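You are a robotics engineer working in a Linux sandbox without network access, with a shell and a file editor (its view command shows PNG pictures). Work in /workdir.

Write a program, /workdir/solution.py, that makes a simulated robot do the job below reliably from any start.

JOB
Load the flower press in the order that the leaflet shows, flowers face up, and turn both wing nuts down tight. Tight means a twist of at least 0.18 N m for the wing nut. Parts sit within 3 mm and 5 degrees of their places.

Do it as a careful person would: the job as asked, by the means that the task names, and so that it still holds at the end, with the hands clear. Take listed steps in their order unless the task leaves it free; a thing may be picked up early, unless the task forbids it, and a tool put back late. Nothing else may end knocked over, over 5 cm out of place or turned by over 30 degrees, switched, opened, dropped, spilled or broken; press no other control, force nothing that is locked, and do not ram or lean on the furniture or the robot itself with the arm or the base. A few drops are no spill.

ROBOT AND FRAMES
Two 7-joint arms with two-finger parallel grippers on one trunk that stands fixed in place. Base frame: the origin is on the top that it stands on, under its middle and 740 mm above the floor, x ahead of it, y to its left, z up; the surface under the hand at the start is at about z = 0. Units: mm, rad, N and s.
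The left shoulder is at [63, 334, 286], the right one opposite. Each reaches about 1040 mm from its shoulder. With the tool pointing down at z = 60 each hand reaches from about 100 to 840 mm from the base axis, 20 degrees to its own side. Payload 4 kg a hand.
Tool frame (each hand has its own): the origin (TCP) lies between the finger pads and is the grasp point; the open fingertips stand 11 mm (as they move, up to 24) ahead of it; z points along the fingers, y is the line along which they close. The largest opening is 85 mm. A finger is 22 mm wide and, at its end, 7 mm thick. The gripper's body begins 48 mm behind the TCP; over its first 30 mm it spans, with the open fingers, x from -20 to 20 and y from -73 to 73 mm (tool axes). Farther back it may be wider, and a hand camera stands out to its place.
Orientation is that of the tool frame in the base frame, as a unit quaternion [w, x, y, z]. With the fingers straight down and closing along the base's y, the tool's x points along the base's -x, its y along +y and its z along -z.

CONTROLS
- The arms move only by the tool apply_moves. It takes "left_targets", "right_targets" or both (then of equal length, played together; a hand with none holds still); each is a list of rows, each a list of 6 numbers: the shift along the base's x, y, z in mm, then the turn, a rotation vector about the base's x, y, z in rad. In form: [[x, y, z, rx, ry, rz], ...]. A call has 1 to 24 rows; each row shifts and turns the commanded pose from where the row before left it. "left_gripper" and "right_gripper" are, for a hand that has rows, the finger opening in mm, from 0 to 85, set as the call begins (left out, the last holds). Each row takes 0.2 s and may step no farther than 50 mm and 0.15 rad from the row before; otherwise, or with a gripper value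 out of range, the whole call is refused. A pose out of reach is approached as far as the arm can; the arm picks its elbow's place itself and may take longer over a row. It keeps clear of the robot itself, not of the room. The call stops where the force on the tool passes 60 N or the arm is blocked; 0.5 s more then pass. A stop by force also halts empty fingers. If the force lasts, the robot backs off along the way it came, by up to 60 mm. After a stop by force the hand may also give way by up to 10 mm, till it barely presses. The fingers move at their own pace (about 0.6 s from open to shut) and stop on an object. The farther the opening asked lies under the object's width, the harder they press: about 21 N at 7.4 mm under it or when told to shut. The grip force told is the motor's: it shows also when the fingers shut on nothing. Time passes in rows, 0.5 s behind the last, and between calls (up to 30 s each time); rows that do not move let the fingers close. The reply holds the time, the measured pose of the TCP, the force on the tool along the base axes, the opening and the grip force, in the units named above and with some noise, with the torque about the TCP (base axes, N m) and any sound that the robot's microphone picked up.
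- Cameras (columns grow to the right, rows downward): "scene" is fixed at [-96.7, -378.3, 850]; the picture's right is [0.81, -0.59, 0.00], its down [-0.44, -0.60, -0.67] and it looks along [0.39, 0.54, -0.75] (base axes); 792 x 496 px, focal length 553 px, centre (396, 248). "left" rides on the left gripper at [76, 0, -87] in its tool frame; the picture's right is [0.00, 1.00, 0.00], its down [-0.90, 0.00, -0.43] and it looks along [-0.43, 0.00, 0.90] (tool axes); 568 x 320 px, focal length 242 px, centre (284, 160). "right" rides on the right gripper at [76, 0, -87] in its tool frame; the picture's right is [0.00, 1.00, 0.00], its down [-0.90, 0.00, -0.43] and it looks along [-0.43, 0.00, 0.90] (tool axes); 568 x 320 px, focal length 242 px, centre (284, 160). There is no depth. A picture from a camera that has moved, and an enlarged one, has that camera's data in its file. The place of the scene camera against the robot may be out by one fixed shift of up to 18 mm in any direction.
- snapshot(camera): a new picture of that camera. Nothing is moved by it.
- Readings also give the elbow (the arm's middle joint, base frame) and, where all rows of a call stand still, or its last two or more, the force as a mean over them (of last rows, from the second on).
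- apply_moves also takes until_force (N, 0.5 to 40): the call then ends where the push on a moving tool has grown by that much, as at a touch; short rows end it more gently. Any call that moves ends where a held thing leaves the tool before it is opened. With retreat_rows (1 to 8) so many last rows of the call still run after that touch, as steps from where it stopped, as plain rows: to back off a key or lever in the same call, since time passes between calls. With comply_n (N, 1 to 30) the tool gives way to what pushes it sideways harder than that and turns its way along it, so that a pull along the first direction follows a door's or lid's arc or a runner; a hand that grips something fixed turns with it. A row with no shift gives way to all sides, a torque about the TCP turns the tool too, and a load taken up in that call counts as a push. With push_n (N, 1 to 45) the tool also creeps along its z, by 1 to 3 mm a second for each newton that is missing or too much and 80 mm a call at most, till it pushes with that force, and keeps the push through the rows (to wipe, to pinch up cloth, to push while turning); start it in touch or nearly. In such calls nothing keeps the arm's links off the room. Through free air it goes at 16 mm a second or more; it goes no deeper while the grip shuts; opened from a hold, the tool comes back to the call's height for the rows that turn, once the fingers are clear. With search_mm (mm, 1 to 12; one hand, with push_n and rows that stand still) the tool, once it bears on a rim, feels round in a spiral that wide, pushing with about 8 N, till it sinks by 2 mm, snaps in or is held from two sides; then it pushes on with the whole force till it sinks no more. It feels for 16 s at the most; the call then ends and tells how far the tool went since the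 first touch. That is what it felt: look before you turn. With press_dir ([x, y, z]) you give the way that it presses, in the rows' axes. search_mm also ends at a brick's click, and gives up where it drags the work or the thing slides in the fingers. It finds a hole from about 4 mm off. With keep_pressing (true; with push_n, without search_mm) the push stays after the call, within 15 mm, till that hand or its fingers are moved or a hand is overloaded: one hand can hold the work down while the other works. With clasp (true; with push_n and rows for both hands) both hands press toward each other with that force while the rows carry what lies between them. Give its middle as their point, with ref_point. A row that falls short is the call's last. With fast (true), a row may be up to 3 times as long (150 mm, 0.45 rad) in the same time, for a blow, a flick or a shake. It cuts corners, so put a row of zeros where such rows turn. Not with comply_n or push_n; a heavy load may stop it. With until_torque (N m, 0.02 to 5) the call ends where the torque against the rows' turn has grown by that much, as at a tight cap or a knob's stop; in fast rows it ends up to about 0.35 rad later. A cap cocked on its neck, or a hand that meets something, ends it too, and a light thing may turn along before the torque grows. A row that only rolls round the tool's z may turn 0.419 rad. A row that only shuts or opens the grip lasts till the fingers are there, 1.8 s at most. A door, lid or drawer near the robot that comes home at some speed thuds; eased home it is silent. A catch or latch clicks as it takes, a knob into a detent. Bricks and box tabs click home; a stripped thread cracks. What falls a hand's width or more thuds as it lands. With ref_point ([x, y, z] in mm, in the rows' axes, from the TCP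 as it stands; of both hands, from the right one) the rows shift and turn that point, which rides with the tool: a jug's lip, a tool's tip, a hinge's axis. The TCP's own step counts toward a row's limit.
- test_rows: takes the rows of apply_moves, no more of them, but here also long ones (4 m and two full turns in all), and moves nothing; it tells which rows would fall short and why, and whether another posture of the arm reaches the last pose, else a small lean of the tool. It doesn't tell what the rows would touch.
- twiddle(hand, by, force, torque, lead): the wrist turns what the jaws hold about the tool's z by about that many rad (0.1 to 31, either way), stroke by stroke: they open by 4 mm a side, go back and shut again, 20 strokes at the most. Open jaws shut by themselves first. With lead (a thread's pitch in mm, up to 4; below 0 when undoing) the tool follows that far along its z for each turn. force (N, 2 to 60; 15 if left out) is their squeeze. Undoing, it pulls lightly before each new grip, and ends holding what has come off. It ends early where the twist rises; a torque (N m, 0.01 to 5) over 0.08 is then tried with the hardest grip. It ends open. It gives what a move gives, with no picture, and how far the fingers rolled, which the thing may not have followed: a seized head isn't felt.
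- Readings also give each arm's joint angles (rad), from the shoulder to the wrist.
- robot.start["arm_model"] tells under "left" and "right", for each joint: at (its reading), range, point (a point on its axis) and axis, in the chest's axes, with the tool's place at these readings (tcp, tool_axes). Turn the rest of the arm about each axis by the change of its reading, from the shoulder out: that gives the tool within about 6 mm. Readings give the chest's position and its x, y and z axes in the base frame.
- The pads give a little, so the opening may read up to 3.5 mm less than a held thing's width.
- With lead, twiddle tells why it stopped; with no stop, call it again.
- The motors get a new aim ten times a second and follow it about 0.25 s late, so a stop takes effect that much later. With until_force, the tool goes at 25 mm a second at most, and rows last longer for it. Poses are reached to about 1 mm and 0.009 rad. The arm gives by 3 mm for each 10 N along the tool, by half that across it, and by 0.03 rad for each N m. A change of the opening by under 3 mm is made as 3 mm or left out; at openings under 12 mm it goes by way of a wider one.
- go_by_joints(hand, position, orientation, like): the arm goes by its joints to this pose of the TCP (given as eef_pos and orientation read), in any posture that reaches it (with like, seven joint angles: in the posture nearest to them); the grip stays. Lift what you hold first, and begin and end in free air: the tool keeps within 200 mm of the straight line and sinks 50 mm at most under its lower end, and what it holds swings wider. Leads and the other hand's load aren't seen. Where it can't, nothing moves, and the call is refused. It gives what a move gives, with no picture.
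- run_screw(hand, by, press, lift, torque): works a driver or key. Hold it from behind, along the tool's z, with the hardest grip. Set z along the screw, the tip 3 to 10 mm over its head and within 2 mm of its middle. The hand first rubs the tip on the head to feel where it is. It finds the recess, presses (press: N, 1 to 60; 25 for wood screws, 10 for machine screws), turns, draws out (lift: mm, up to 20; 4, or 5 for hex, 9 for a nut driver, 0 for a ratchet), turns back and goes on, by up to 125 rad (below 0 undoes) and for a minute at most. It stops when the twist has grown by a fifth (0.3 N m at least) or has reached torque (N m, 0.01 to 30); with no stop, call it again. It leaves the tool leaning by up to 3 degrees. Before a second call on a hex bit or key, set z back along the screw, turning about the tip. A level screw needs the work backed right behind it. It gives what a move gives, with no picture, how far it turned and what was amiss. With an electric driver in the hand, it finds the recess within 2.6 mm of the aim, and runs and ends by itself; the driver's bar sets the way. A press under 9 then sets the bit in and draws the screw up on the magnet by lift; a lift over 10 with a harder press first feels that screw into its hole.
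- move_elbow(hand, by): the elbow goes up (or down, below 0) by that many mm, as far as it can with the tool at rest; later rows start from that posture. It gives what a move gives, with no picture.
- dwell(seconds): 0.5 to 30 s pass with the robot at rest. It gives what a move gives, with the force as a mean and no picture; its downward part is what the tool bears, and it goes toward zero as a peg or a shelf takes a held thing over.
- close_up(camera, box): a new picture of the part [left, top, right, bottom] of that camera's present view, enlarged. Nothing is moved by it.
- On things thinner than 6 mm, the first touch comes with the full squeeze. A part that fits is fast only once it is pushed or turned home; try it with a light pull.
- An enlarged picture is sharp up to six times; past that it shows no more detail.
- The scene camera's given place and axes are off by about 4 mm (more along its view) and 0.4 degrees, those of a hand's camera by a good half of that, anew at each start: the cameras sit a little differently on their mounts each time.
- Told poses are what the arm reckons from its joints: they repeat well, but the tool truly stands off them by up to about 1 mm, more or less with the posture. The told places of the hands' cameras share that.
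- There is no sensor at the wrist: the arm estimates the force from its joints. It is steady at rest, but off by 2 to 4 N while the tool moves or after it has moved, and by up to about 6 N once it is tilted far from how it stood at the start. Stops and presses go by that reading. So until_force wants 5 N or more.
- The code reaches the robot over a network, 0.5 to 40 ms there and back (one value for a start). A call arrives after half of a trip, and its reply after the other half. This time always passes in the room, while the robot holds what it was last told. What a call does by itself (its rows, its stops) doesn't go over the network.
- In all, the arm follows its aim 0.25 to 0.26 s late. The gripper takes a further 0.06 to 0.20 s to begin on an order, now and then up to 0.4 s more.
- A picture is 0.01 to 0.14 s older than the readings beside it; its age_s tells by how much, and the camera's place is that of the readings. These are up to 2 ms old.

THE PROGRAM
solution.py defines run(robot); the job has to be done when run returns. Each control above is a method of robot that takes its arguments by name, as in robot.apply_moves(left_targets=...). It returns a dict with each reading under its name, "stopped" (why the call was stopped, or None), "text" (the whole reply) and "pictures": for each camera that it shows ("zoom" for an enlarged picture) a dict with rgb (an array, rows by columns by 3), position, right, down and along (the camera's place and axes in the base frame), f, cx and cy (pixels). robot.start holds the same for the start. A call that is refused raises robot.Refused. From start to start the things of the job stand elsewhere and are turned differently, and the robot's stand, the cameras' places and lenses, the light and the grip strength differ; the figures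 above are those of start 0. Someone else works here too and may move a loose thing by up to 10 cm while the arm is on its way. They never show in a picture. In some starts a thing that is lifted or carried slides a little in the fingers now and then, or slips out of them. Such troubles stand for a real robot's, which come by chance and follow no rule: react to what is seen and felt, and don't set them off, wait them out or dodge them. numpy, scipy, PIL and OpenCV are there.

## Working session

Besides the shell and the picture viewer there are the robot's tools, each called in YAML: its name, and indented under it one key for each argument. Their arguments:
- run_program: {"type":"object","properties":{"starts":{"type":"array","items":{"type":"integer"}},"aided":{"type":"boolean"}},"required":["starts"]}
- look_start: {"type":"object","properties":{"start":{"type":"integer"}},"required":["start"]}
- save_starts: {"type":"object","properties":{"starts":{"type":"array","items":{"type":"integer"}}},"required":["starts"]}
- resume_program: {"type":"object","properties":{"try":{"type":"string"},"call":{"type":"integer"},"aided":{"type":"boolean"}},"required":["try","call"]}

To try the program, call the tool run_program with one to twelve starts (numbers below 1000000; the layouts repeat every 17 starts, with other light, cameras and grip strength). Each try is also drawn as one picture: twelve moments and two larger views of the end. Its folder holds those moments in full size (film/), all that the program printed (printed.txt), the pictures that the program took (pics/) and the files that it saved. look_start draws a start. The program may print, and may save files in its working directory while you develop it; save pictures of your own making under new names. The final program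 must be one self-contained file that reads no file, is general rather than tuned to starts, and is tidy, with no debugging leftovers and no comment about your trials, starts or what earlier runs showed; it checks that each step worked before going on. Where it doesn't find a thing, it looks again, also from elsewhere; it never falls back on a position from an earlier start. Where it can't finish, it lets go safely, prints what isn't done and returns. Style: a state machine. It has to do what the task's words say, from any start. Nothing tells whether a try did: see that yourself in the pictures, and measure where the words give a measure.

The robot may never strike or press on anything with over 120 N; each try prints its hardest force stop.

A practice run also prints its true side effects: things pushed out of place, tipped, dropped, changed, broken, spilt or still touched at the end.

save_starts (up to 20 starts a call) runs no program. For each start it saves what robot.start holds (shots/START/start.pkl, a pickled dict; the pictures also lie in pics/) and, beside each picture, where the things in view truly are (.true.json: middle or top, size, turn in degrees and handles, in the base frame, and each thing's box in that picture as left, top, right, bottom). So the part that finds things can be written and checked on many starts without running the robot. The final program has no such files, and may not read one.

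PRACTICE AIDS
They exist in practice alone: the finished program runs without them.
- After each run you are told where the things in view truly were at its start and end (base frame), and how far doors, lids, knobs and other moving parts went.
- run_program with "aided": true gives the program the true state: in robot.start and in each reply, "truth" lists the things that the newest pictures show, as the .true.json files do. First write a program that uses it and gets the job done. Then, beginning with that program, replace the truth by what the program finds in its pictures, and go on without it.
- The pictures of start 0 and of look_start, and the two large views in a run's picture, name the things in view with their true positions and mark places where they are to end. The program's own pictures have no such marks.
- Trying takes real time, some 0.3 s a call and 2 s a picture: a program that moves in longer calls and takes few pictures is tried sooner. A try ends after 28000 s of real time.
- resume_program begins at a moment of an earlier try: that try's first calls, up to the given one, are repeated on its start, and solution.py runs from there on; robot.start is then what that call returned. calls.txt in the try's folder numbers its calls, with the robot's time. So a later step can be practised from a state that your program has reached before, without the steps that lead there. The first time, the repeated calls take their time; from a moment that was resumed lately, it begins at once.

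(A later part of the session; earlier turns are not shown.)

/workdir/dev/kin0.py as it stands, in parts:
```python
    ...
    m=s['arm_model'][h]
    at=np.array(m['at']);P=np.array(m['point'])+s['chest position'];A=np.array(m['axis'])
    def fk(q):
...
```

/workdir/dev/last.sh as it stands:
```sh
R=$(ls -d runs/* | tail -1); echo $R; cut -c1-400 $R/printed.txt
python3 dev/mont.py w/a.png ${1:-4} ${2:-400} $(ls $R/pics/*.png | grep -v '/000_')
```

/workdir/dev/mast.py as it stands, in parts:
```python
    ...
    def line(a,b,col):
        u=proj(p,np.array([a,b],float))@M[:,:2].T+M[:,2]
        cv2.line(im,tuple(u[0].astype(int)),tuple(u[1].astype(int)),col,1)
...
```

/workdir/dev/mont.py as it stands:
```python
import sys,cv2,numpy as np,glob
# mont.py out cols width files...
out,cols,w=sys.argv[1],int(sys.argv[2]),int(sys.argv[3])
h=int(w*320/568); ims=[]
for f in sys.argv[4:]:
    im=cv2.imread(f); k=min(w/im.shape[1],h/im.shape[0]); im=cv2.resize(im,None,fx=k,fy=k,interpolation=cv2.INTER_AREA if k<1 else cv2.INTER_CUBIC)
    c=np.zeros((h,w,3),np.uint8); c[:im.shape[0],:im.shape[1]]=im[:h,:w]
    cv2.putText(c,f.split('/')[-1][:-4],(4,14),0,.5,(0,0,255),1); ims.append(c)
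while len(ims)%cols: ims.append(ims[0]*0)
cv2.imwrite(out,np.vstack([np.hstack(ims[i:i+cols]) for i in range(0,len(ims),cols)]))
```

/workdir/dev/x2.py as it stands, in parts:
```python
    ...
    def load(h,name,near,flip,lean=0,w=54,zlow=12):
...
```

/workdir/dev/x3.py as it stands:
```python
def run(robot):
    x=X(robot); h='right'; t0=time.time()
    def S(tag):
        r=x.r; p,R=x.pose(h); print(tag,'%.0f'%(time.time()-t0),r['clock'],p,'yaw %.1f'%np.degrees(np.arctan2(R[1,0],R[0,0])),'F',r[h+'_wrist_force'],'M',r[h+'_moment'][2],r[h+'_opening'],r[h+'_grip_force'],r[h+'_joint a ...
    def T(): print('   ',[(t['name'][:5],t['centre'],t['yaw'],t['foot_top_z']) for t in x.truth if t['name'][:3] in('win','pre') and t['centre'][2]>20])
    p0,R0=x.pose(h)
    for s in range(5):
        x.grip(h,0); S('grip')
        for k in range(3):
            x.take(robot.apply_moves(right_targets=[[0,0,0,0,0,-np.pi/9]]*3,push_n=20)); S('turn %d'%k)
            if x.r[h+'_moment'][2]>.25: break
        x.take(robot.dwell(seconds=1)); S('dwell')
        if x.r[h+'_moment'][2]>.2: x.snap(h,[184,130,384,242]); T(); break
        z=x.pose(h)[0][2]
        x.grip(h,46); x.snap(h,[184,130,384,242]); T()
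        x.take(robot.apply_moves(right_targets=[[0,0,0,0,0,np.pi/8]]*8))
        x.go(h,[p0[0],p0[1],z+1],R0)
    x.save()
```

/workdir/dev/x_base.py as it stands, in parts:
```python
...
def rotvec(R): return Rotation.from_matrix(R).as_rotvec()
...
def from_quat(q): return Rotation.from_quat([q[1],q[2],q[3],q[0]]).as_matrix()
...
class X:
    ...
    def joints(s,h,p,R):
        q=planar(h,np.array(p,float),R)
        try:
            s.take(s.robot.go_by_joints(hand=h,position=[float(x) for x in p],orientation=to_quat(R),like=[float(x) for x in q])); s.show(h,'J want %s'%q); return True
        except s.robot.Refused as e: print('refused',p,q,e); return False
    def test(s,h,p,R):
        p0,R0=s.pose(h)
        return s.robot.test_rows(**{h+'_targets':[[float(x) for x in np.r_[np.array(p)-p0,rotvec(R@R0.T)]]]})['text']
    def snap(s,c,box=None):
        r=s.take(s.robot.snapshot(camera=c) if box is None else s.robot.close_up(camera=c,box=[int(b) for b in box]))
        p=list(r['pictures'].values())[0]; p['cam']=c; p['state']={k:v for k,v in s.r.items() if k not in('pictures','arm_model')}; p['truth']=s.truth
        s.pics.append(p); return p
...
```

resume_program:
  try: "009_start11"
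  call: 182
  aided: true

```text
start 11: the program ran to its end; ended at 318 s after 13 calls; force stops 0; side effects: fp nut0 is still touched; picture: runs/011_start11/film.png
truly, at the start (base frame, mm): press base middle [299.0, -19.0, 30.0], turned -65.0 degrees; vent card middle [406.0, -274.0, 14.0], turned -76.0 degrees; violet blotter middle [215.0, 222.0, 14.0], turned -63.0 degrees; felt pad middle [373.0, 301.0, 14.0], turned -63.0 degrees; daisy blotter middle [320.0, -296.0, 14.0], turned -76.0 degrees; vent card middle [294.0, 261.0, 14.0], turned -63.0 degrees; top board middle [491.0, -253.0, 29.0], turned -76.0 degrees; wing nut middle [174.0, 127.0, 11.0], turned 102.0 degrees; wing nut middle [156.0, -65.0, 11.0], turned -50.0 degrees; flower press leaflet middle [615.0, 58.0, 133.0], turned -79.0 degrees; slatted rest middle [406.0, -274.0, 6.0], turned -76.0 degrees; slatted rest middle [294.0, 261.0, 6.0], turned -63.0 degrees
truly, at the end (base frame, mm): press base middle [264.0, -25.0, 30.0], turned -91.0 degrees; vent card middle [263.0, -25.0, 18.0], turned -91.0 degrees; violet blotter middle [264.0, -24.0, 22.0], turned -92.0 degrees; felt pad middle [263.0, -25.0, 26.0], turned -91.0 degrees; top board middle [264.0, -24.0, 53.0], turned -92.0 degrees; wing nut middle [265.0, 55.0, 58.0], turned 109.0 degrees; wing nut middle [156.0, -65.0, 11.0], turned -50.0 degrees; slatted rest middle [294.0, 261.0, 6.0], turned -63.0 degrees; pink letter middle [200.0, 680.0, 42.0], turned -73.0 degrees; wooden bird middle [295.0, 659.0, 22.0], turned -67.0 degrees; teal letter middle [136.0, 586.0, 42.0], turned -83.0 degrees; flower press leaflet middle [615.0, 58.0, 133.0], turned -79.0 degrees; purple letter middle [109.0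, 673.0, 42.0], turned -76.0 degrees; slatted rest middle [406.0, -274.0, 6.0], turned -76.0 degrees
grip 2 299.4 [264.3  53.8  74.5] yaw 140.5 F [-1.3, -0.2, 0.0] M -0.02 14.8 24.8 0.353 []
turn 0 9 301.5 [264.4  54.1  74. ] yaw 80.8 F [-1.6, -5.3, 21.6] M -0.07 14.8 24.8 -0.586 []
turn 1 16 303.6 [264.6  54.3  73.9] yaw 21.0 F [-2.6, -4.2, 18.4] M -0.07 14.8 25.4 -1.47 []
turn 2 23 305.7 [264.7  54.3  73.7] yaw -39.0 F [-3.5, -5.2, 20.4] M 0.07 14.8 24.8 -2.285 []
dwell 27 307.2 [264.8  54.4  73.7] yaw -39.2 F [-3.4, -5.0, 20.5] M 0.01 14.8 25.2 -2.286 []
    [('press', [298.0, -18.0, 30.0], -65.0, [0.0, 59.0]), ('wing ', [264.0, 54.0, 58.0], 164.0, [48.0, 69.0])]
grip 51 314.4 [265.3  52.6  73.7] yaw 140.4 F [-2.2, 0.4, 7.7] M 0.03 14.8 25.0 0.382 []
turn 0 56 316.5 [265.4  54.1  73.2] yaw 81.5 F [-2.5, 0.1, 20.7] M 0.52 15.5 24.7 -0.518 []
dwell 60 318.0 [265.5  54.1  73.2] yaw 81.1 F [-3.2, -0.2, 20.8] M 0.37 15.5 24.9 -0.524 []
    [('press', [264.0, -25.0, 30.0], -91.0, [0.0, 59.0]), ('wing ', [265.0, 55.0, 58.0], 109.0, [48.0, 69.0])]
```

```bash
cd /workdir; sh dev/last.sh 3 500| head -10
```

```text
runs/011_start11
grip 2 299.4 [264.3  53.8  74.5] yaw 140.5 F [-1.3, -0.2, 0.0] M -0.02 14.8 24.8 0.353 []
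turn 0 9 301.5 [264.4  54.1  74. ] yaw 80.8 F [-1.6, -5.3, 21.6] M -0.07 14.8 24.8 -0.586 []
turn 1 16 303.6 [264.6  54.3  73.9] yaw 21.0 F [-2.6, -4.2, 18.4] M -0.07 14.8 25.4 -1.47 []
turn 2 23 305.7 [264.7  54.3  73.7] yaw -39.0 F [-3.5, -5.2, 20.4] M 0.07 14.8 24.8 -2.285 []
dwell 27 307.2 [264.8  54.4  73.7] yaw -39.2 F [-3.4, -5.0, 20.5] M 0.01 14.8 25.2 -2.286 []
    [('press', [298.0, -18.0, 30.0], -65.0, [0.0, 59.0]), ('wing ', [264.0, 54.0, 58.0], 164.0, [48.0, 69.0])]
grip 51 314.4 [265.3  52.6  73.7] yaw 140.4 F [-2.2, 0.4, 7.7] M 0.03 14.8 25.0 0.382 []
turn 0 56 316.5 [265.4  54.1  73.2] yaw 81.5 F [-2.5, 0.1, 20.7] M 0.52 15.5 24.7 -0.518 []
dwell 60 318.0 [265.5  54.1  73.2] yaw 81.1 F [-3.2, -0.2, 20.8] M 0.37 15.5 24.9 -0.524 []
```

```bash
cd /workdir
cat > dev/rect.py <<'EOF'
import cv2,numpy as np,pickle
def proj(p,X):
    d=X-p['position']
    return np.stack([d@p['right'],d@p['down']],-1)/(d@p['along'])[...,None]*p['f']+[p['cx'],p['cy']]
ims=[]
for i in (5,10,16,2,4,14):
    s=pickle.load(open(f'shots/{i}/start.pkl','rb'))
    xs=np.arange(900,-150,-2.5);ys=np.arange(700,-700,-2.5)
    X=np.stack(list(np.meshgrid(xs,ys,indexing='ij'))+[np.zeros((len(xs),len(ys)))],-1)
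    p=s['pictures']['scene']; u=proj(p,X).astype('f4'); im=cv2.remap(p['rgb'][:,:,::-1].copy(),u[...,0],u[...,1],cv2.INTER_LINEAR)
    p=s['pictures']['right']; u=proj(p,X).astype('f4'); im2=cv2.remap(p['rgb'][:,:,::-1].copy(),u[...,0],u[...,1],cv2.INTER_LINEAR)
    m=(im2.max(2)>70)&(X[...,1]<-150); im[m]=im2[m]
    for x in range(0,900,200): cv2.line(im,(0,int((900-x)/2.5)),(999,int((900-x)/2.5)),(0,255,255),1); cv2.putText(im,str(x),(0,int((900-x)/2.5)),0,.4,(0,0,255))
    for y in range(-600,700,200): cv2.line(im,(int((700-y)/2.5),0),(int((700-y)/2.5),999),(0,255,255),1); cv2.putText(im,str(y),(int((700-y)/2.5),12),0,.4,(0,0,255))
    ims.append(im)
cv2.imwrite('w/a.png',np.vstack([np.hstack(ims[:3]),np.hstack(ims[3:])]))
EOF
python3 dev/rect.py
```

```text
(no output)
```

View /workdir/w/a.png

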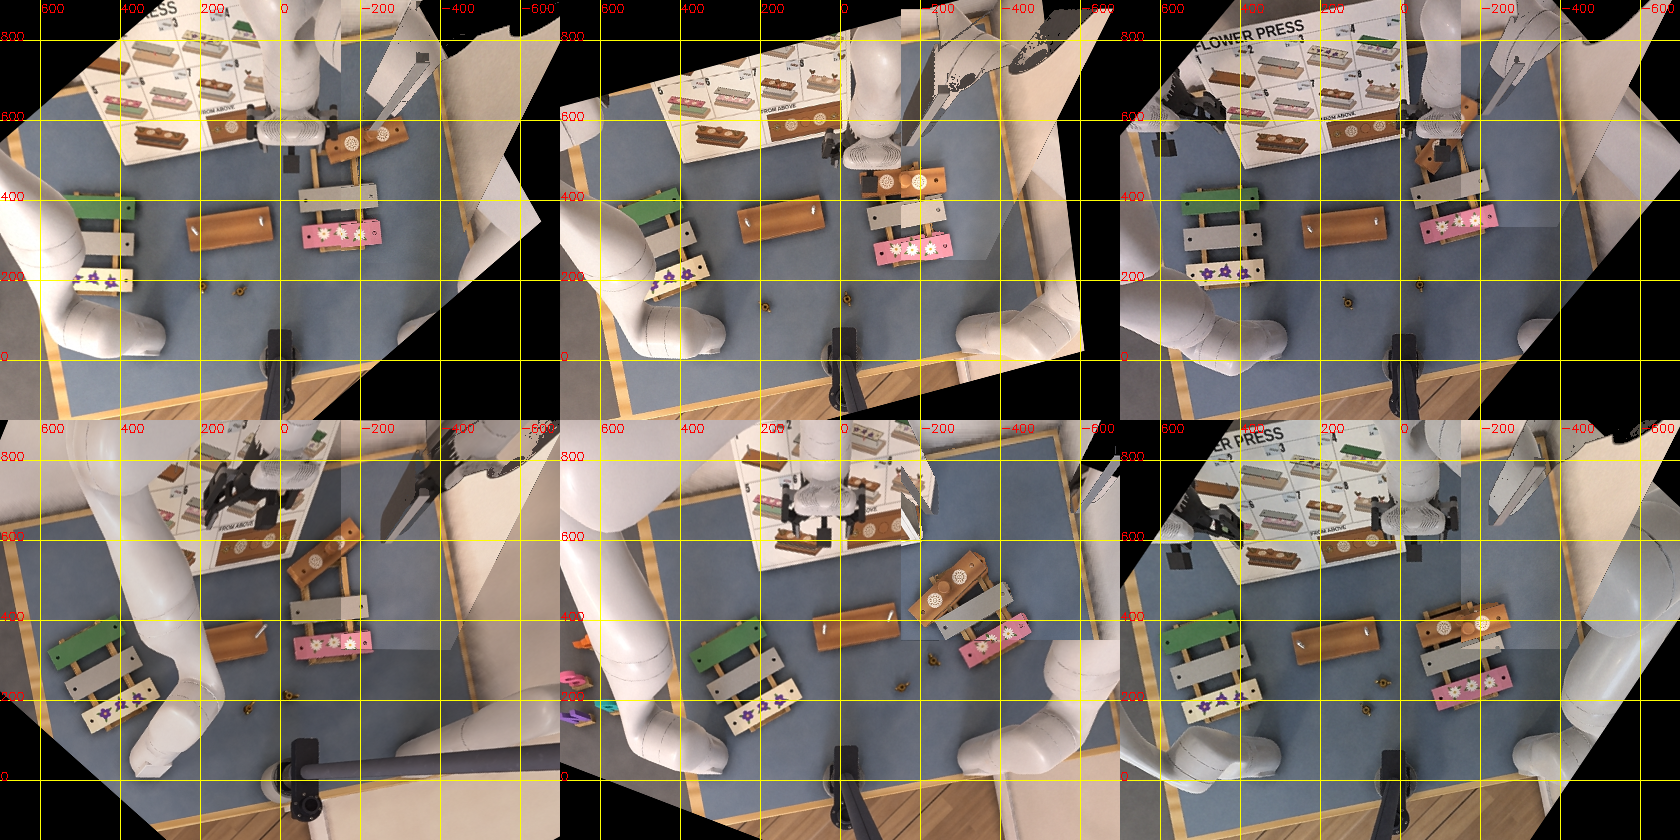

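```bash
cd /workdir
cat > dev/t1.py <<'EOF'
exec(open('dev/x_base.py').read())
def mount(p,st,h):
    Rt=from_quat(st[h+'_orientation']); Rc=np.array([p['right'],p['down'],p['along']]).T
    R0=np.array([[0,1,0],[-.9021,0,-.4314],[-.4314,0,.9021]]).T
    return np.r_[Rt.T@(p['position']-st[h+'_eef_pos']),np.degrees(rotvec(R0.T@Rt.T@Rc))]
for p in pickle.load(open('runs/006_start11/pics.pkl','rb'))[:22:2]:
    if p['cam']!='scene': print(p['cam'],mount(p,p['state'],p['cam']),p['f'],p['age_s'])
for i in (0,1,2,3,4,11,17,34):
    s=pickle.load(open(f'shots/{i}/start.pkl','rb'))
    print(i,[mount(s['pictures'][h],s,h) for h in('left','right')])
EOF
python3 dev/t1.py
```

```text
right [ 75.24   0.34 -87.14   0.06   0.02   0.01] 242.5 0.05
right [ 75.15   0.09 -86.93   0.13  -0.    -0.09] 242.5 0.049
right [ 75.04   0.   -86.8    0.08   0.06   0.  ] 242.5 0.051
right [ 75.21   0.14 -87.36   0.06   0.08   0.08] 242.5 0.04
right [ 75.04  -0.16 -87.36   0.11   0.11  -0.03] 242.5 0.044
left [ 74.8    1.05 -86.37   0.1   -0.07  -0.01] 242.5 0.025
left [ 74.9    1.29 -86.13   0.04  -0.01  -0.02] 242.5 0.044
left [ 74.66   1.09 -86.38   0.06  -0.04  -0.09] 242.5 0.038
right [ 75.12   0.53 -86.79   0.18  -0.03  -0.02] 242.5 0.025
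right [ 75.16   0.05 -86.6    0.07   0.04  -0.  ] 242.5 0.038
left [ 74.6    1.12 -86.29  -0.03  -0.02  -0.08] 242.5 0.051
0 [array([ 74.9 ,  -1.1 , -87.2 ,   0.  ,   0.06,   0.05]), array([ 75.53,   0.5 , -86.65,   0.12,   0.08,   0.1 ])]
1 [array([ 74.8 ,   1.1 , -87.2 ,   0.1 ,  -0.07,   0.09]), array([ 76.5 ,   0.37, -87.1 ,   0.05,  -0.14,   0.11])]
2 [array([ 77.  ,   0.25, -87.2 ,   0.04,  -0.  ,   0.04]), array([ 75.2 ,  -0.7 , -86.9 ,   0.05,  -0.04,   0.1 ])]
3 [array([ 77.2 ,   0.  , -87.1 ,   0.06,   0.01,  -0.05]), array([ 75.2 ,  -0.5 , -87.  ,   0.03,   0.01,  -0.05])]
4 [array([ 77.2 ,   0.23, -87.1 ,  -0.03,  -0.  ,  -0.03]), array([ 75.23,  -0.55, -86.95,   0.02,  -0.06,  -0.05])]
11 [array([ 76.73,  -0.16, -86.05,   0.06,   0.05,   0.09]), array([ 75.3 ,  -0.7 , -87.  ,   0.03,   0.01,  -0.  ])]
17 [array([ 74.6 ,  -0.85, -87.5 ,   0.11,   0.18,  -0.07]), array([ 75.5 ,   0.6 , -87.  ,   0.08,   0.17,  -0.07])]
34 [array([ 75.4 ,  -1.1 , -87.2 ,   0.  ,  -0.08,   0.02]), array([ 75.3 ,   0.6 , -86.8 ,   0.07,  -0.03,   0.01])]
```

```bash
cd /workdir; cat > dev/p1_base.py <<'EOF'
"""Load a flower press in the leaflet's order and tighten its two wing nuts.

The file has five parts: the kit's measures, the arms, the pictures, finding things, and the
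state machine that does the job. Lengths are in mm, angles in rad, poses are 4 x 4 matrices.
"""
import itertools
from dataclasses import dataclass, field

import cv2
import numpy as np
from scipy.spatial.transform import Rotation


# ---------------------------------------------------------------------------------------------
# Rigid frames
# ---------------------------------------------------------------------------------------------

DOWN = np.diag([1.0, -1.0, -1.0, 1.0])


def shift(x, y, z):
    pose = np.eye(4)
    pose[:3, 3] = x, y, z
    return pose


def turn(x, y, z):
    pose = np.eye(4)
    pose[:3, :3] = cv2.Rodrigues(np.array([x, y, z], float))[0]
    return pose


def nudge(step):
    """The pose of six numbers: a shift, then a rotation vector."""
    return shift(*step[:3]) @ turn(*step[3:])


def inverse(pose):
    result = np.eye(4)
    result[:3, :3] = pose[:3, :3].T
    result[:3, 3] = -pose[:3, :3].T @ pose[:3, 3]
    return result


def apply(pose, points):
    return np.asarray(points, float) @ pose[:3, :3].T + pose[:3, 3]


def difference(goal, start):
    """The shift and the rotation vector, in base axes, that lead from one pose to another."""
    spin = Rotation.from_matrix(goal[:3, :3] @ start[:3, :3].T).as_rotvec()
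    return np.r_[goal[:3, 3] - start[:3, 3], spin]


def moved(pose, step):
    """The pose shifted and turned, in base axes, about its own origin."""
    result = turn(*step[3:]) @ pose
    result[:3, 3] = pose[:3, 3] + step[:3]
    return result


def raised(pose, height):
    return shift(0, 0, height) @ pose


def wrap(angle, period=2 * np.pi):
    return (angle + period / 2) % period - period / 2


def heading(pose):
    return np.arctan2(pose[1, 0] - pose[0, 1] * np.sign(pose[2, 2]),
                      pose[0, 0] + pose[1, 1] * np.sign(pose[2, 2]))


def tilt(pose):
    return np.arccos(np.clip(pose[2, 2], -1, 1))


def flat_pose(x, y, z, yaw):
    return shift(x, y, z) @ turn(0, 0, yaw)


def tool_pose(x, y, z, yaw, lean=0.0):
    """Fingers down, the camera's side toward yaw; a positive lean lifts the camera."""
    return flat_pose(x, y, z, yaw) @ DOWN @ turn(0, lean, 0)


class Trouble(Exception):
    """A step did not work, and the state machine has to look at things anew."""

EOF
cat > dev/p2_arms.py <<'EOF'

# ---------------------------------------------------------------------------------------------
# The arms
# ---------------------------------------------------------------------------------------------

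SIDES = ("left", "right")
FULL_OPENING = 85.0
FINGER_HALF_WIDTH = 11.0
ROW_SHIFT, ROW_TURN, ROW_ROLL, ROWS_PER_CALL = 42.0, 0.14, 0.4, 24
STILL = [0.0] * 6
TOUCH_FORCE = 6.0

# The hand camera's nominal place on the tool; its axes are the picture's right, down and along.
CAMERA_MOUNT = np.array([[0.0, -0.9021, -0.4314, 76.0],
                         [1.0, 0.0, 0.0, 0.0],
                         [0.0, -0.4314, 0.9021, -87.0],
                         [0.0, 0.0, 0.0, 1.0]])

# Where a hand waits, out of the other's way, with its camera over its half of the table.
WAITING = {"left": tool_pose(310, 400, 450, 1.75, 0.15), "right": tool_pose(330, -260, 450, -1.4, 0.2)}


def fingertip(opening):
    """How far the fingertips stand ahead of the TCP; they swing on links of 57 mm."""
    return np.sqrt(57.15 ** 2 - (opening / 2 - 5.2) ** 2) - 32.3


def capsule(start, end, radius, count):
    """Balls (x, y, z, radius) along a line."""
    return np.c_[np.linspace(start, end, count), np.full(count, float(radius))]


def gap(balls, others):
    if not len(balls) or not len(others):
        return np.inf
    distance = np.linalg.norm(balls[:, None, :3] - others[None, :, :3], axis=2)
    return (distance - balls[:, None, 3] - others[None, :, 3]).min()


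def hand_balls(opening):
    """The fingers, the gripper, the hand camera and the wrist's housing, in the tool frame."""
    balls = [(0, 0, -68, 36), (0, 0, -105, 42), (0, 0, -145, 42), (84, 0, -102, 26),
             (56, 24, -165, 27), (56, -24, -165, 27)]
    for side in (-1, 1):
        balls += [(0, side * (opening / 2 + 8), 0, 13), (0, side * (opening / 2.4 + 18), -28, 19),
                  (0, side * (opening / 5 + 34), -58, 22)]
    return np.array(balls, float)


MAST = np.vstack([capsule((-8, 0, 5), (-8, 0, 40), 52, 2), capsule((-90, 0, 105), (55, 0, 105), 31, 6),
                  capsule((0, 0, 115), (-190, 0, 900), 22, 22)])


class Arm:
    """One arm: what it can reach, and the moves that it makes."""

    def __init__(self, rig, side):
        self.rig, self.side = rig, side
        model = rig.robot.start["arm_model"][side]
        points = np.array(model["point"]) + rig.reading["chest position"]
        self.sign = -np.sign(model["axis"][0][2])
        self.shoulder = np.r_[points[0, :2], points[1, 2]]
        self.upper = np.linalg.norm(points[3] - points[1])
        self.fore = np.linalg.norm(points[5] - points[3])
        self.wrist_to_tool = np.linalg.norm(np.subtract(model["tcp"], model["point"][5]))
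        self.column = capsule(self.shoulder * [1, 1, 0.1], self.shoulder, 48, 7)
        self.mount = CAMERA_MOUNT
        self.calibrated = False
        self.load = np.zeros((0, 4))

    @property
    def other(self):
        return self.rig.arms[SIDES[self.side == "left"]]

    def read(self, name):
        return self.rig.reading[f"{self.side}_{name}"]

    @property
    def pose(self):
        pose = shift(*self.read("eef_pos"))
        pose[:3, :3] = Rotation.from_quat(np.roll(self.read("orientation"), -1)).as_matrix()
        return pose

    @property
    def opening(self):
        return self.read("opening")

    # What is in reach

    def wrist(self, pose):
        return pose[:3, 3] - pose[:3, 2] * self.wrist_to_tool

    def posture(self, pose):
        """The joint angles and the elbow's place for a pose, with the elbow up."""
        way = self.wrist(pose) - self.shoulder
        bearing, out = np.arctan2(way[1], way[0]), np.hypot(way[0], way[1])
        bend = np.arccos(np.clip((way @ way - self.upper ** 2 - self.fore ** 2) / (2 * self.upper * self.fore), -1, 1))
        lift = np.arctan2(out, way[2]) - np.arctan2(self.fore * np.sin(bend), self.upper + self.fore * np.cos(bend))
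        rest = (turn(0, -lift - bend, 0) @ turn(0, 0, -bearing) @ pose)[:3, :3] * [-1, -1, 1]
        joints = np.array([-self.sign * bearing, lift, 0.0, bend, self.sign * np.arctan2(rest[1, 2], rest[0, 2]),
                           tilt(rest), self.sign * np.arctan2(rest[2, 1], -rest[2, 0])])
        elbow = self.shoulder + self.upper * np.r_[np.sin(lift) * np.array([np.cos(bearing), np.sin(bearing)]),
                                                   np.cos(lift)]
        return joints, elbow

    def limbs(self, pose, elbow):
        wrist = self.wrist(pose)
        return np.vstack([capsule(self.shoulder, elbow, 48, 8), capsule(elbow, wrist, 46, 6),
                          capsule(wrist, apply(pose, (0, 0, -150)), 42, 4)])

    @staticmethod
    def hand(pose, opening, load):
        balls = np.vstack([hand_balls(opening), load])
        return np.c_[apply(pose, balls[:, :3]), balls[:, 3]]

    def body(self):
        """Balls that cover the arm as it stands now."""
        pose = self.pose
        return np.vstack([self.column, self.limbs(pose, np.array(self.read("elbow"))),
                          self.hand(pose, self.opening, self.load)])

    def waiting_body(self):
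        pose = WAITING[self.side]
        return np.vstack([self.column, self.limbs(pose, self.posture(pose)[1]),
                          self.hand(pose, FULL_OPENING, self.load)])

    def strain(self, pose, opening=60.0, load=None):
        """Near 0 for an easy pose; it passes 1 where joints run out or the arm comes too close to something."""
        joints, elbow = self.posture(pose)
        limbs = self.limbs(pose, elbow)
        hand = self.hand(pose, opening, self.load if load is None else load)
        fixed = np.vstack([MAST, self.rig.furniture, self.other.waiting_body()])
        room = min(gap(np.vstack([limbs[2:], hand]), fixed), gap(hand, np.vstack([self.column, limbs[:6]])))
        height = (hand[:6, 2] - hand[:6, 3]).min()
        shares = [(abs(joints[0]) - 1.9) / 0.7, (joints[3] - 2.25) / 0.23, (0.9 - joints[3]) / 0.5,
                  (abs(joints[4]) - 0.8) / 0.9, (0.45 - joints[5]) / 0.33, (joints[5] - 1.8) / 0.19,
                  (abs(joints[6]) - 2.4) / 0.52, (30 - room) / 32, (55 - height) / 30]
        return float(np.sum(np.maximum(shares, 0) ** 2))

    # Moves

    def command(self, rows, opening=None, **options):
        """Play rows, in as many calls as they need. Returns why they stopped, or None."""
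        if opening is not None:
            options[f"{self.side}_gripper"] = float(opening)
        for first in range(0, len(rows), ROWS_PER_CALL):
            chunk = [[float(value) for value in row] for row in rows[first:first + ROWS_PER_CALL]]
            reply = self.rig.call("apply_moves", **{f"{self.side}_targets": chunk}, **options)
            if reply["stopped"]:
                return reply["stopped"]
        return None

    def line(self, goal, pace=ROW_SHIFT, opening=None, **options):
        step = difference(goal, self.pose)
        count = int(np.ceil(max(np.linalg.norm(step[:3]) / pace, np.linalg.norm(step[3:]) / ROW_TURN, 1)))
        return self.command([step / count] * count, opening, **options)

    def error(self, goal):
        """How far the tool is off a pose, with a turn counted as the shift it makes 100 mm away."""
        step = difference(goal, self.pose)
        return np.hypot(np.linalg.norm(step[:3]), 100 * np.linalg.norm(step[3:]))

    def reach(self, goal, pace=ROW_SHIFT, opening=None, within=6.0):
        """A straight move through free air that has to arrive, corrected until it is close enough."""
        for _ in range(4):
            stopped = self.line(goal, pace, opening)
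            if stopped:
                raise Trouble(f"the {self.side} hand was stopped: {stopped}")
            if self.error(goal) < within:
                return
        if self.error(goal) > max(within, 2.5):
            raise Trouble(f"the {self.side} hand falls short by {self.error(goal):.0f} mm")

    def feel_down_to(self, goal):
        """Go slowly toward a pose until something is touched. Returns the height still missing."""
        self.line(goal, pace=5.0, until_force=TOUCH_FORCE)
        return self.pose[2, 3] - goal[2, 3]

    def set_fingers(self, opening):
        self.command([STILL], opening)
        return self.opening

    def rise_to(self, height):
        pose = self.pose
        if pose[2, 3] < height - 3:
            self.line(raised(pose, height - pose[2, 3]), pace=25.0)

    def sweep(self, start, goal, bulge, hump):
        """Poses that swing the wrist round the shoulder, and never roll the last joint through its stop."""
        def spread(pose):
            way = self.wrist(pose) - self.shoulder
            bearing, yaw = np.arctan2(way[1], way[0]), heading(pose)
            lean = difference(inverse(tool_pose(0, 0, 0, yaw)) @ pose, np.eye(4))[3:]
            return np.r_[bearing, np.hypot(way[0], way[1]), pose[2, 3], wrap(yaw - bearing), lean]

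        def gather(share):
            bearing, out, height, roll, *lean = first + share * (last - first)
            arc = np.sin(np.pi * share)
            pose = tool_pose(0, 0, 0, bearing + roll) @ turn(*lean)
            pose[:2, 3] = (self.shoulder[:2] + (out + bulge * arc) * np.array([np.cos(bearing), np.sin(bearing)])
                           + pose[:2, 2] * self.wrist_to_tool)
            pose[2, 3] = height + hump * arc
            return pose

        first, last = spread(start), spread(goal)
        if abs(first[3]) > 2.2:
            first[3] = wrap(first[3] - (side := -self.sign * np.sign(self.read("joint angles")[6]) * np.pi)) + side
        for count in itertools.count(1):
            poses = [gather(share) for share in np.linspace(0, 1, count + 1)]
            steps = np.array([difference(b, a) for a, b in zip(poses, poses[1:])])
            if (np.linalg.norm(steps[:, :3], axis=1).max() < ROW_SHIFT
                    and np.linalg.norm(steps[:, 3:], axis=1).max() < ROW_TURN):
                return poses, steps

    def clear_way(self, steps):
        """Ask the robot whether it can follow these rows."""
        stride = int(np.ceil(len(steps) / ROWS_PER_CALL))
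        poses = list(itertools.accumulate(steps, moved, initial=self.pose))
        poses = poses[:-1:stride] + poses[-1:]
        rows = [difference(b, a).tolist() for a, b in zip(poses, poses[1:])]
        return "fall short" not in self.rig.call("test_rows", **{f"{self.side}_targets": rows})["text"]

    def go_by_joints(self, goal):
        quaternion = np.roll(Rotation.from_matrix(goal[:3, :3]).as_quat(), 1)
        try:
            self.rig.call("go_by_joints", hand=self.side, position=goal[:3, 3].tolist(),
                          orientation=quaternion.tolist(), like=self.posture(goal)[0].tolist())
        except self.rig.robot.Refused as refusal:
            raise Trouble(f"the {self.side} hand has no way there: {refusal}") from None

    def travel(self, goal, opening=None):
        """Go to a pose above the things on the table, by the easiest of a few arcs."""
        start, ways = self.pose, []
        for bulge, hump in ((0, 0), (0, 70), (70, 0), (70, 70), (-70, 70), (0, 170), (120, 170)):
            poses, steps = self.sweep(start, goal, bulge, hump)
            worst = max(self.strain(pose, self.opening) for pose in poses[1:])
            ways.append((worst + (abs(bulge) + hump) / 500, steps))
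            if worst < self.strain(goal, self.opening) + 0.3:
                break
        for _, steps in sorted(ways, key=lambda way: way[0])[:3]:
            if self.clear_way(steps):
                stopped = self.command(steps, opening)
                if stopped:
                    raise Trouble(f"the {self.side} hand was stopped: {stopped}")
                break
        if self.error(goal) > 15:
            self.rise_to(220)
            self.go_by_joints(raised(goal, max(0, 220 - goal[2, 3])))
        if self.error(goal) > 6:
            self.reach(goal, opening=opening)

    def withdraw(self):
        """Go to the waiting place, with the elbow up."""
        goal = WAITING[self.side]
        if self.error(goal) > 10:
            self.rise_to(130)
            self.travel(goal, None if len(self.load) else FULL_OPENING)
        if np.linalg.norm(self.posture(goal)[1] - self.read("elbow")) > 45:
            self.go_by_joints(goal)


class Rig:
    """The robot, its newest readings, and what stands in the arms' way."""

    def __init__(self, robot):
        self.robot = robot
        self.reading = robot.start
        self.furniture = np.zeros((0, 4))
        self.arms = {side: Arm(self, side) for side in SIDES}

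    def call(self, control, **arguments):
        reply = getattr(self.robot, control)(**arguments)
        if "clock" in reply:
            self.reading = reply
        return reply

EOF
cat > dev/t2.py <<'EOF'
exec(open('dev/p1_base.py').read()+open('dev/p2_arms.py').read())
import pickle,types,time
np.set_printoptions(precision=2,suppress=True,linewidth=200)
for i in range(0,17,2):
    s=pickle.load(open(f'shots/{i}/start.pkl','rb'))
    rig=Rig(types.SimpleNamespace(start=s))
    for h,a in rig.arms.items():
        t=time.time();poses,steps=a.sweep(a.pose,WAITING[h],0,0)
        print(i,h,a.read('joint angles'),a.posture(a.pose)[0],len(steps),np.array([a.posture(p)[0][6] for p in poses[::4]]),np.abs(difference(poses[0],a.pose)).max()<1e-6, '%.2f'%(time.time()-t))
for h,a in rig.arms.items(): print(a.posture(WAITING[h]),a.strain(WAITING[h]))
print(rig.arms['left'].posture(tool_pose(330,380,250,-np.pi/2)), rig.arms['right'].posture(tool_pose(330,-250,250,np.pi/2)))
EOF
python3 dev/t2.py
```

```text
0 left [0.644, 0.482, 1.306, 1.489, -0.464, 1.522, -2.487] [-0.18  0.28  0.    1.46  0.    1.4  -2.97] 10 [-2.97 -2.44 -1.91] True 0.01
0 right [0.103, 0.405, -0.602, 1.496, 0.234, 1.312, 2.414] [0.51 0.34 0.   1.51 0.   1.29 2.63] 33 [ 2.63  2.09  1.55  1.    0.45 -0.1  -0.64 -1.18 -1.7 ] True 0.05
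2 left [2.204, -0.675, 1.236, 1.782, 0.634, 1.609, 2.114] [0.21 0.05 0.   1.76 0.   1.34 2.93] 35 [ 2.93  2.41  1.88  1.36  0.84  0.31 -0.22 -0.74 -1.25] True 0.06
2 right [0.208, 0.445, -0.485, 1.553, 0.218, 1.196, 2.409] [ 0.54  0.4   0.    1.57 -0.    1.18  2.6 ] 33 [ 2.6   2.07  1.53  0.99  0.45 -0.11 -0.65 -1.19 -1.7 ] True 0.06
4 left [0.368, 0.485, -0.365, 1.452, 0.176, 1.234, 2.391] [ 0.6   0.45  0.    1.46 -0.    1.22  2.54] 35 [ 2.54  2.07  1.59  1.11  0.63  0.14 -0.34 -0.82 -1.28] True 0.06
4 right [0.634, 0.489, 1.269, 1.559, -0.469, 1.442, -2.478] [-0.18  0.29  0.    1.53 -0.    1.32 -2.96] 13 [-2.96 -2.63 -2.29 -1.92] True 0.01
6 left [-0.658, 0.616, -1.262, 1.494, 0.586, 1.457, 2.525] [0.07 0.32 0.   1.52 0.   1.3  3.07] 35 [ 3.07  2.53  1.99  1.46  0.91  0.37 -0.17 -0.71 -1.24] True 0.07
6 right [0.024, 0.391, -0.623, 1.621, 0.239, 1.208, 2.443] [ 0.47  0.32  0.    1.64 -0.    1.18  2.67] 33 [ 2.67  2.13  1.59  1.04  0.48 -0.08 -0.63 -1.17 -1.7 ] True 0.05
8 left [0.284, 0.604, -0.428, 0.988, 0.237, 1.592, 2.505] [0.49 0.57 0.   1.   0.   1.57 2.66] 35 [ 2.66  2.16  1.67  1.18  0.69  0.19 -0.3  -0.79 -1.27] True 0.10
8 right [0.641, 0.466, 1.332, 1.539, -0.454, 1.492, -2.438] [-0.22  0.26  0.    1.51  0.    1.37 -2.92] 13 [-2.92 -2.6  -2.27 -1.92] True 0.01
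10 left [0.042, 0.487, 0.674, 1.515, -0.312, 1.251, -2.468] [-0.39  0.44  0.    1.5   0.    1.21 -2.75] 10 [-2.75 -2.32 -1.87] True 0.01
10 right [0.73, 0.363, -0.066, 1.557, 0.024, 1.223, 2.344] [0.78 0.36 0.   1.56 0.   1.22 2.36] 33 [ 2.36  1.86  1.35  0.84  0.32 -0.2  -0.72 -1.22 -1.71] True 0.05
12 left [-0.63, 0.731, -1.531, 1.494, 0.731, 1.6, 2.279] [ 0.16  0.28  0.    1.52 -0.    1.33  2.97] 35 [ 2.97  2.45  1.92  1.39  0.86  0.33 -0.2  -0.73 -1.25] True 0.06
12 right [0.173, 0.408, -0.553, 1.405, 0.213, 1.388, 2.414] [ 0.54  0.35  0.    1.42 -0.    1.37  2.6 ] 33 [ 2.6   2.06  1.53  0.99  0.44 -0.11 -0.65 -1.18 -1.7 ] True 0.05
14 left [-0.833, 0.771, -1.642, 1.674, 0.768, 1.546, 2.281] [0.05 0.22 0.   1.7  0.   1.22 3.09] 35 [ 3.09  2.55  2.01  1.47  0.93  0.38 -0.17 -0.71 -1.24] True 0.05
14 right [0.452, 0.454, -0.243, 1.377, 0.108, 1.325, 2.445] [ 0.61  0.44  0.    1.38 -0.    1.32  2.53] 33 [ 2.53  2.01  1.48  0.94  0.41 -0.13 -0.67 -1.19 -1.7 ] True 0.04
16 left [0.379, 0.281, 0.686, 1.67, -0.187, 1.257, -2.796] [-0.14  0.25  0.    1.65  0.    1.24 -3.  ] 10 [-3.   -2.47 -1.92] True 0.01
16 right [0.387, 0.482, -0.347, 1.426, 0.166, 1.262, 2.395] [ 0.61  0.46  0.    1.44 -0.    1.25  2.53] 33 [ 2.53  2.01  1.48  0.95  0.41 -0.14 -0.67 -1.2  -1.7 ] True 0.06
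(array([-0.09, -0.12,  0.  ,  1.52,  0.15,  1.75, -1.63]), array([  9.65, 325.21, 703.44])) 0.0
(array([ 0.47, -0.05,  0.  ,  1.47,  0.2 ,  1.78, -1.83]), array([  41.95, -339.14,  706.07])) 0.0
(array([-0.18, -0.01,  0.  ,  2.07,  0.  ,  1.08,  1.75]), array([ 56.72, 329.37, 706.48])) (array([ 0.29,  0.01,  0.  ,  2.05, -0.  ,  1.08,  1.28]), array([  63.61, -328.96,  706.55]))
```

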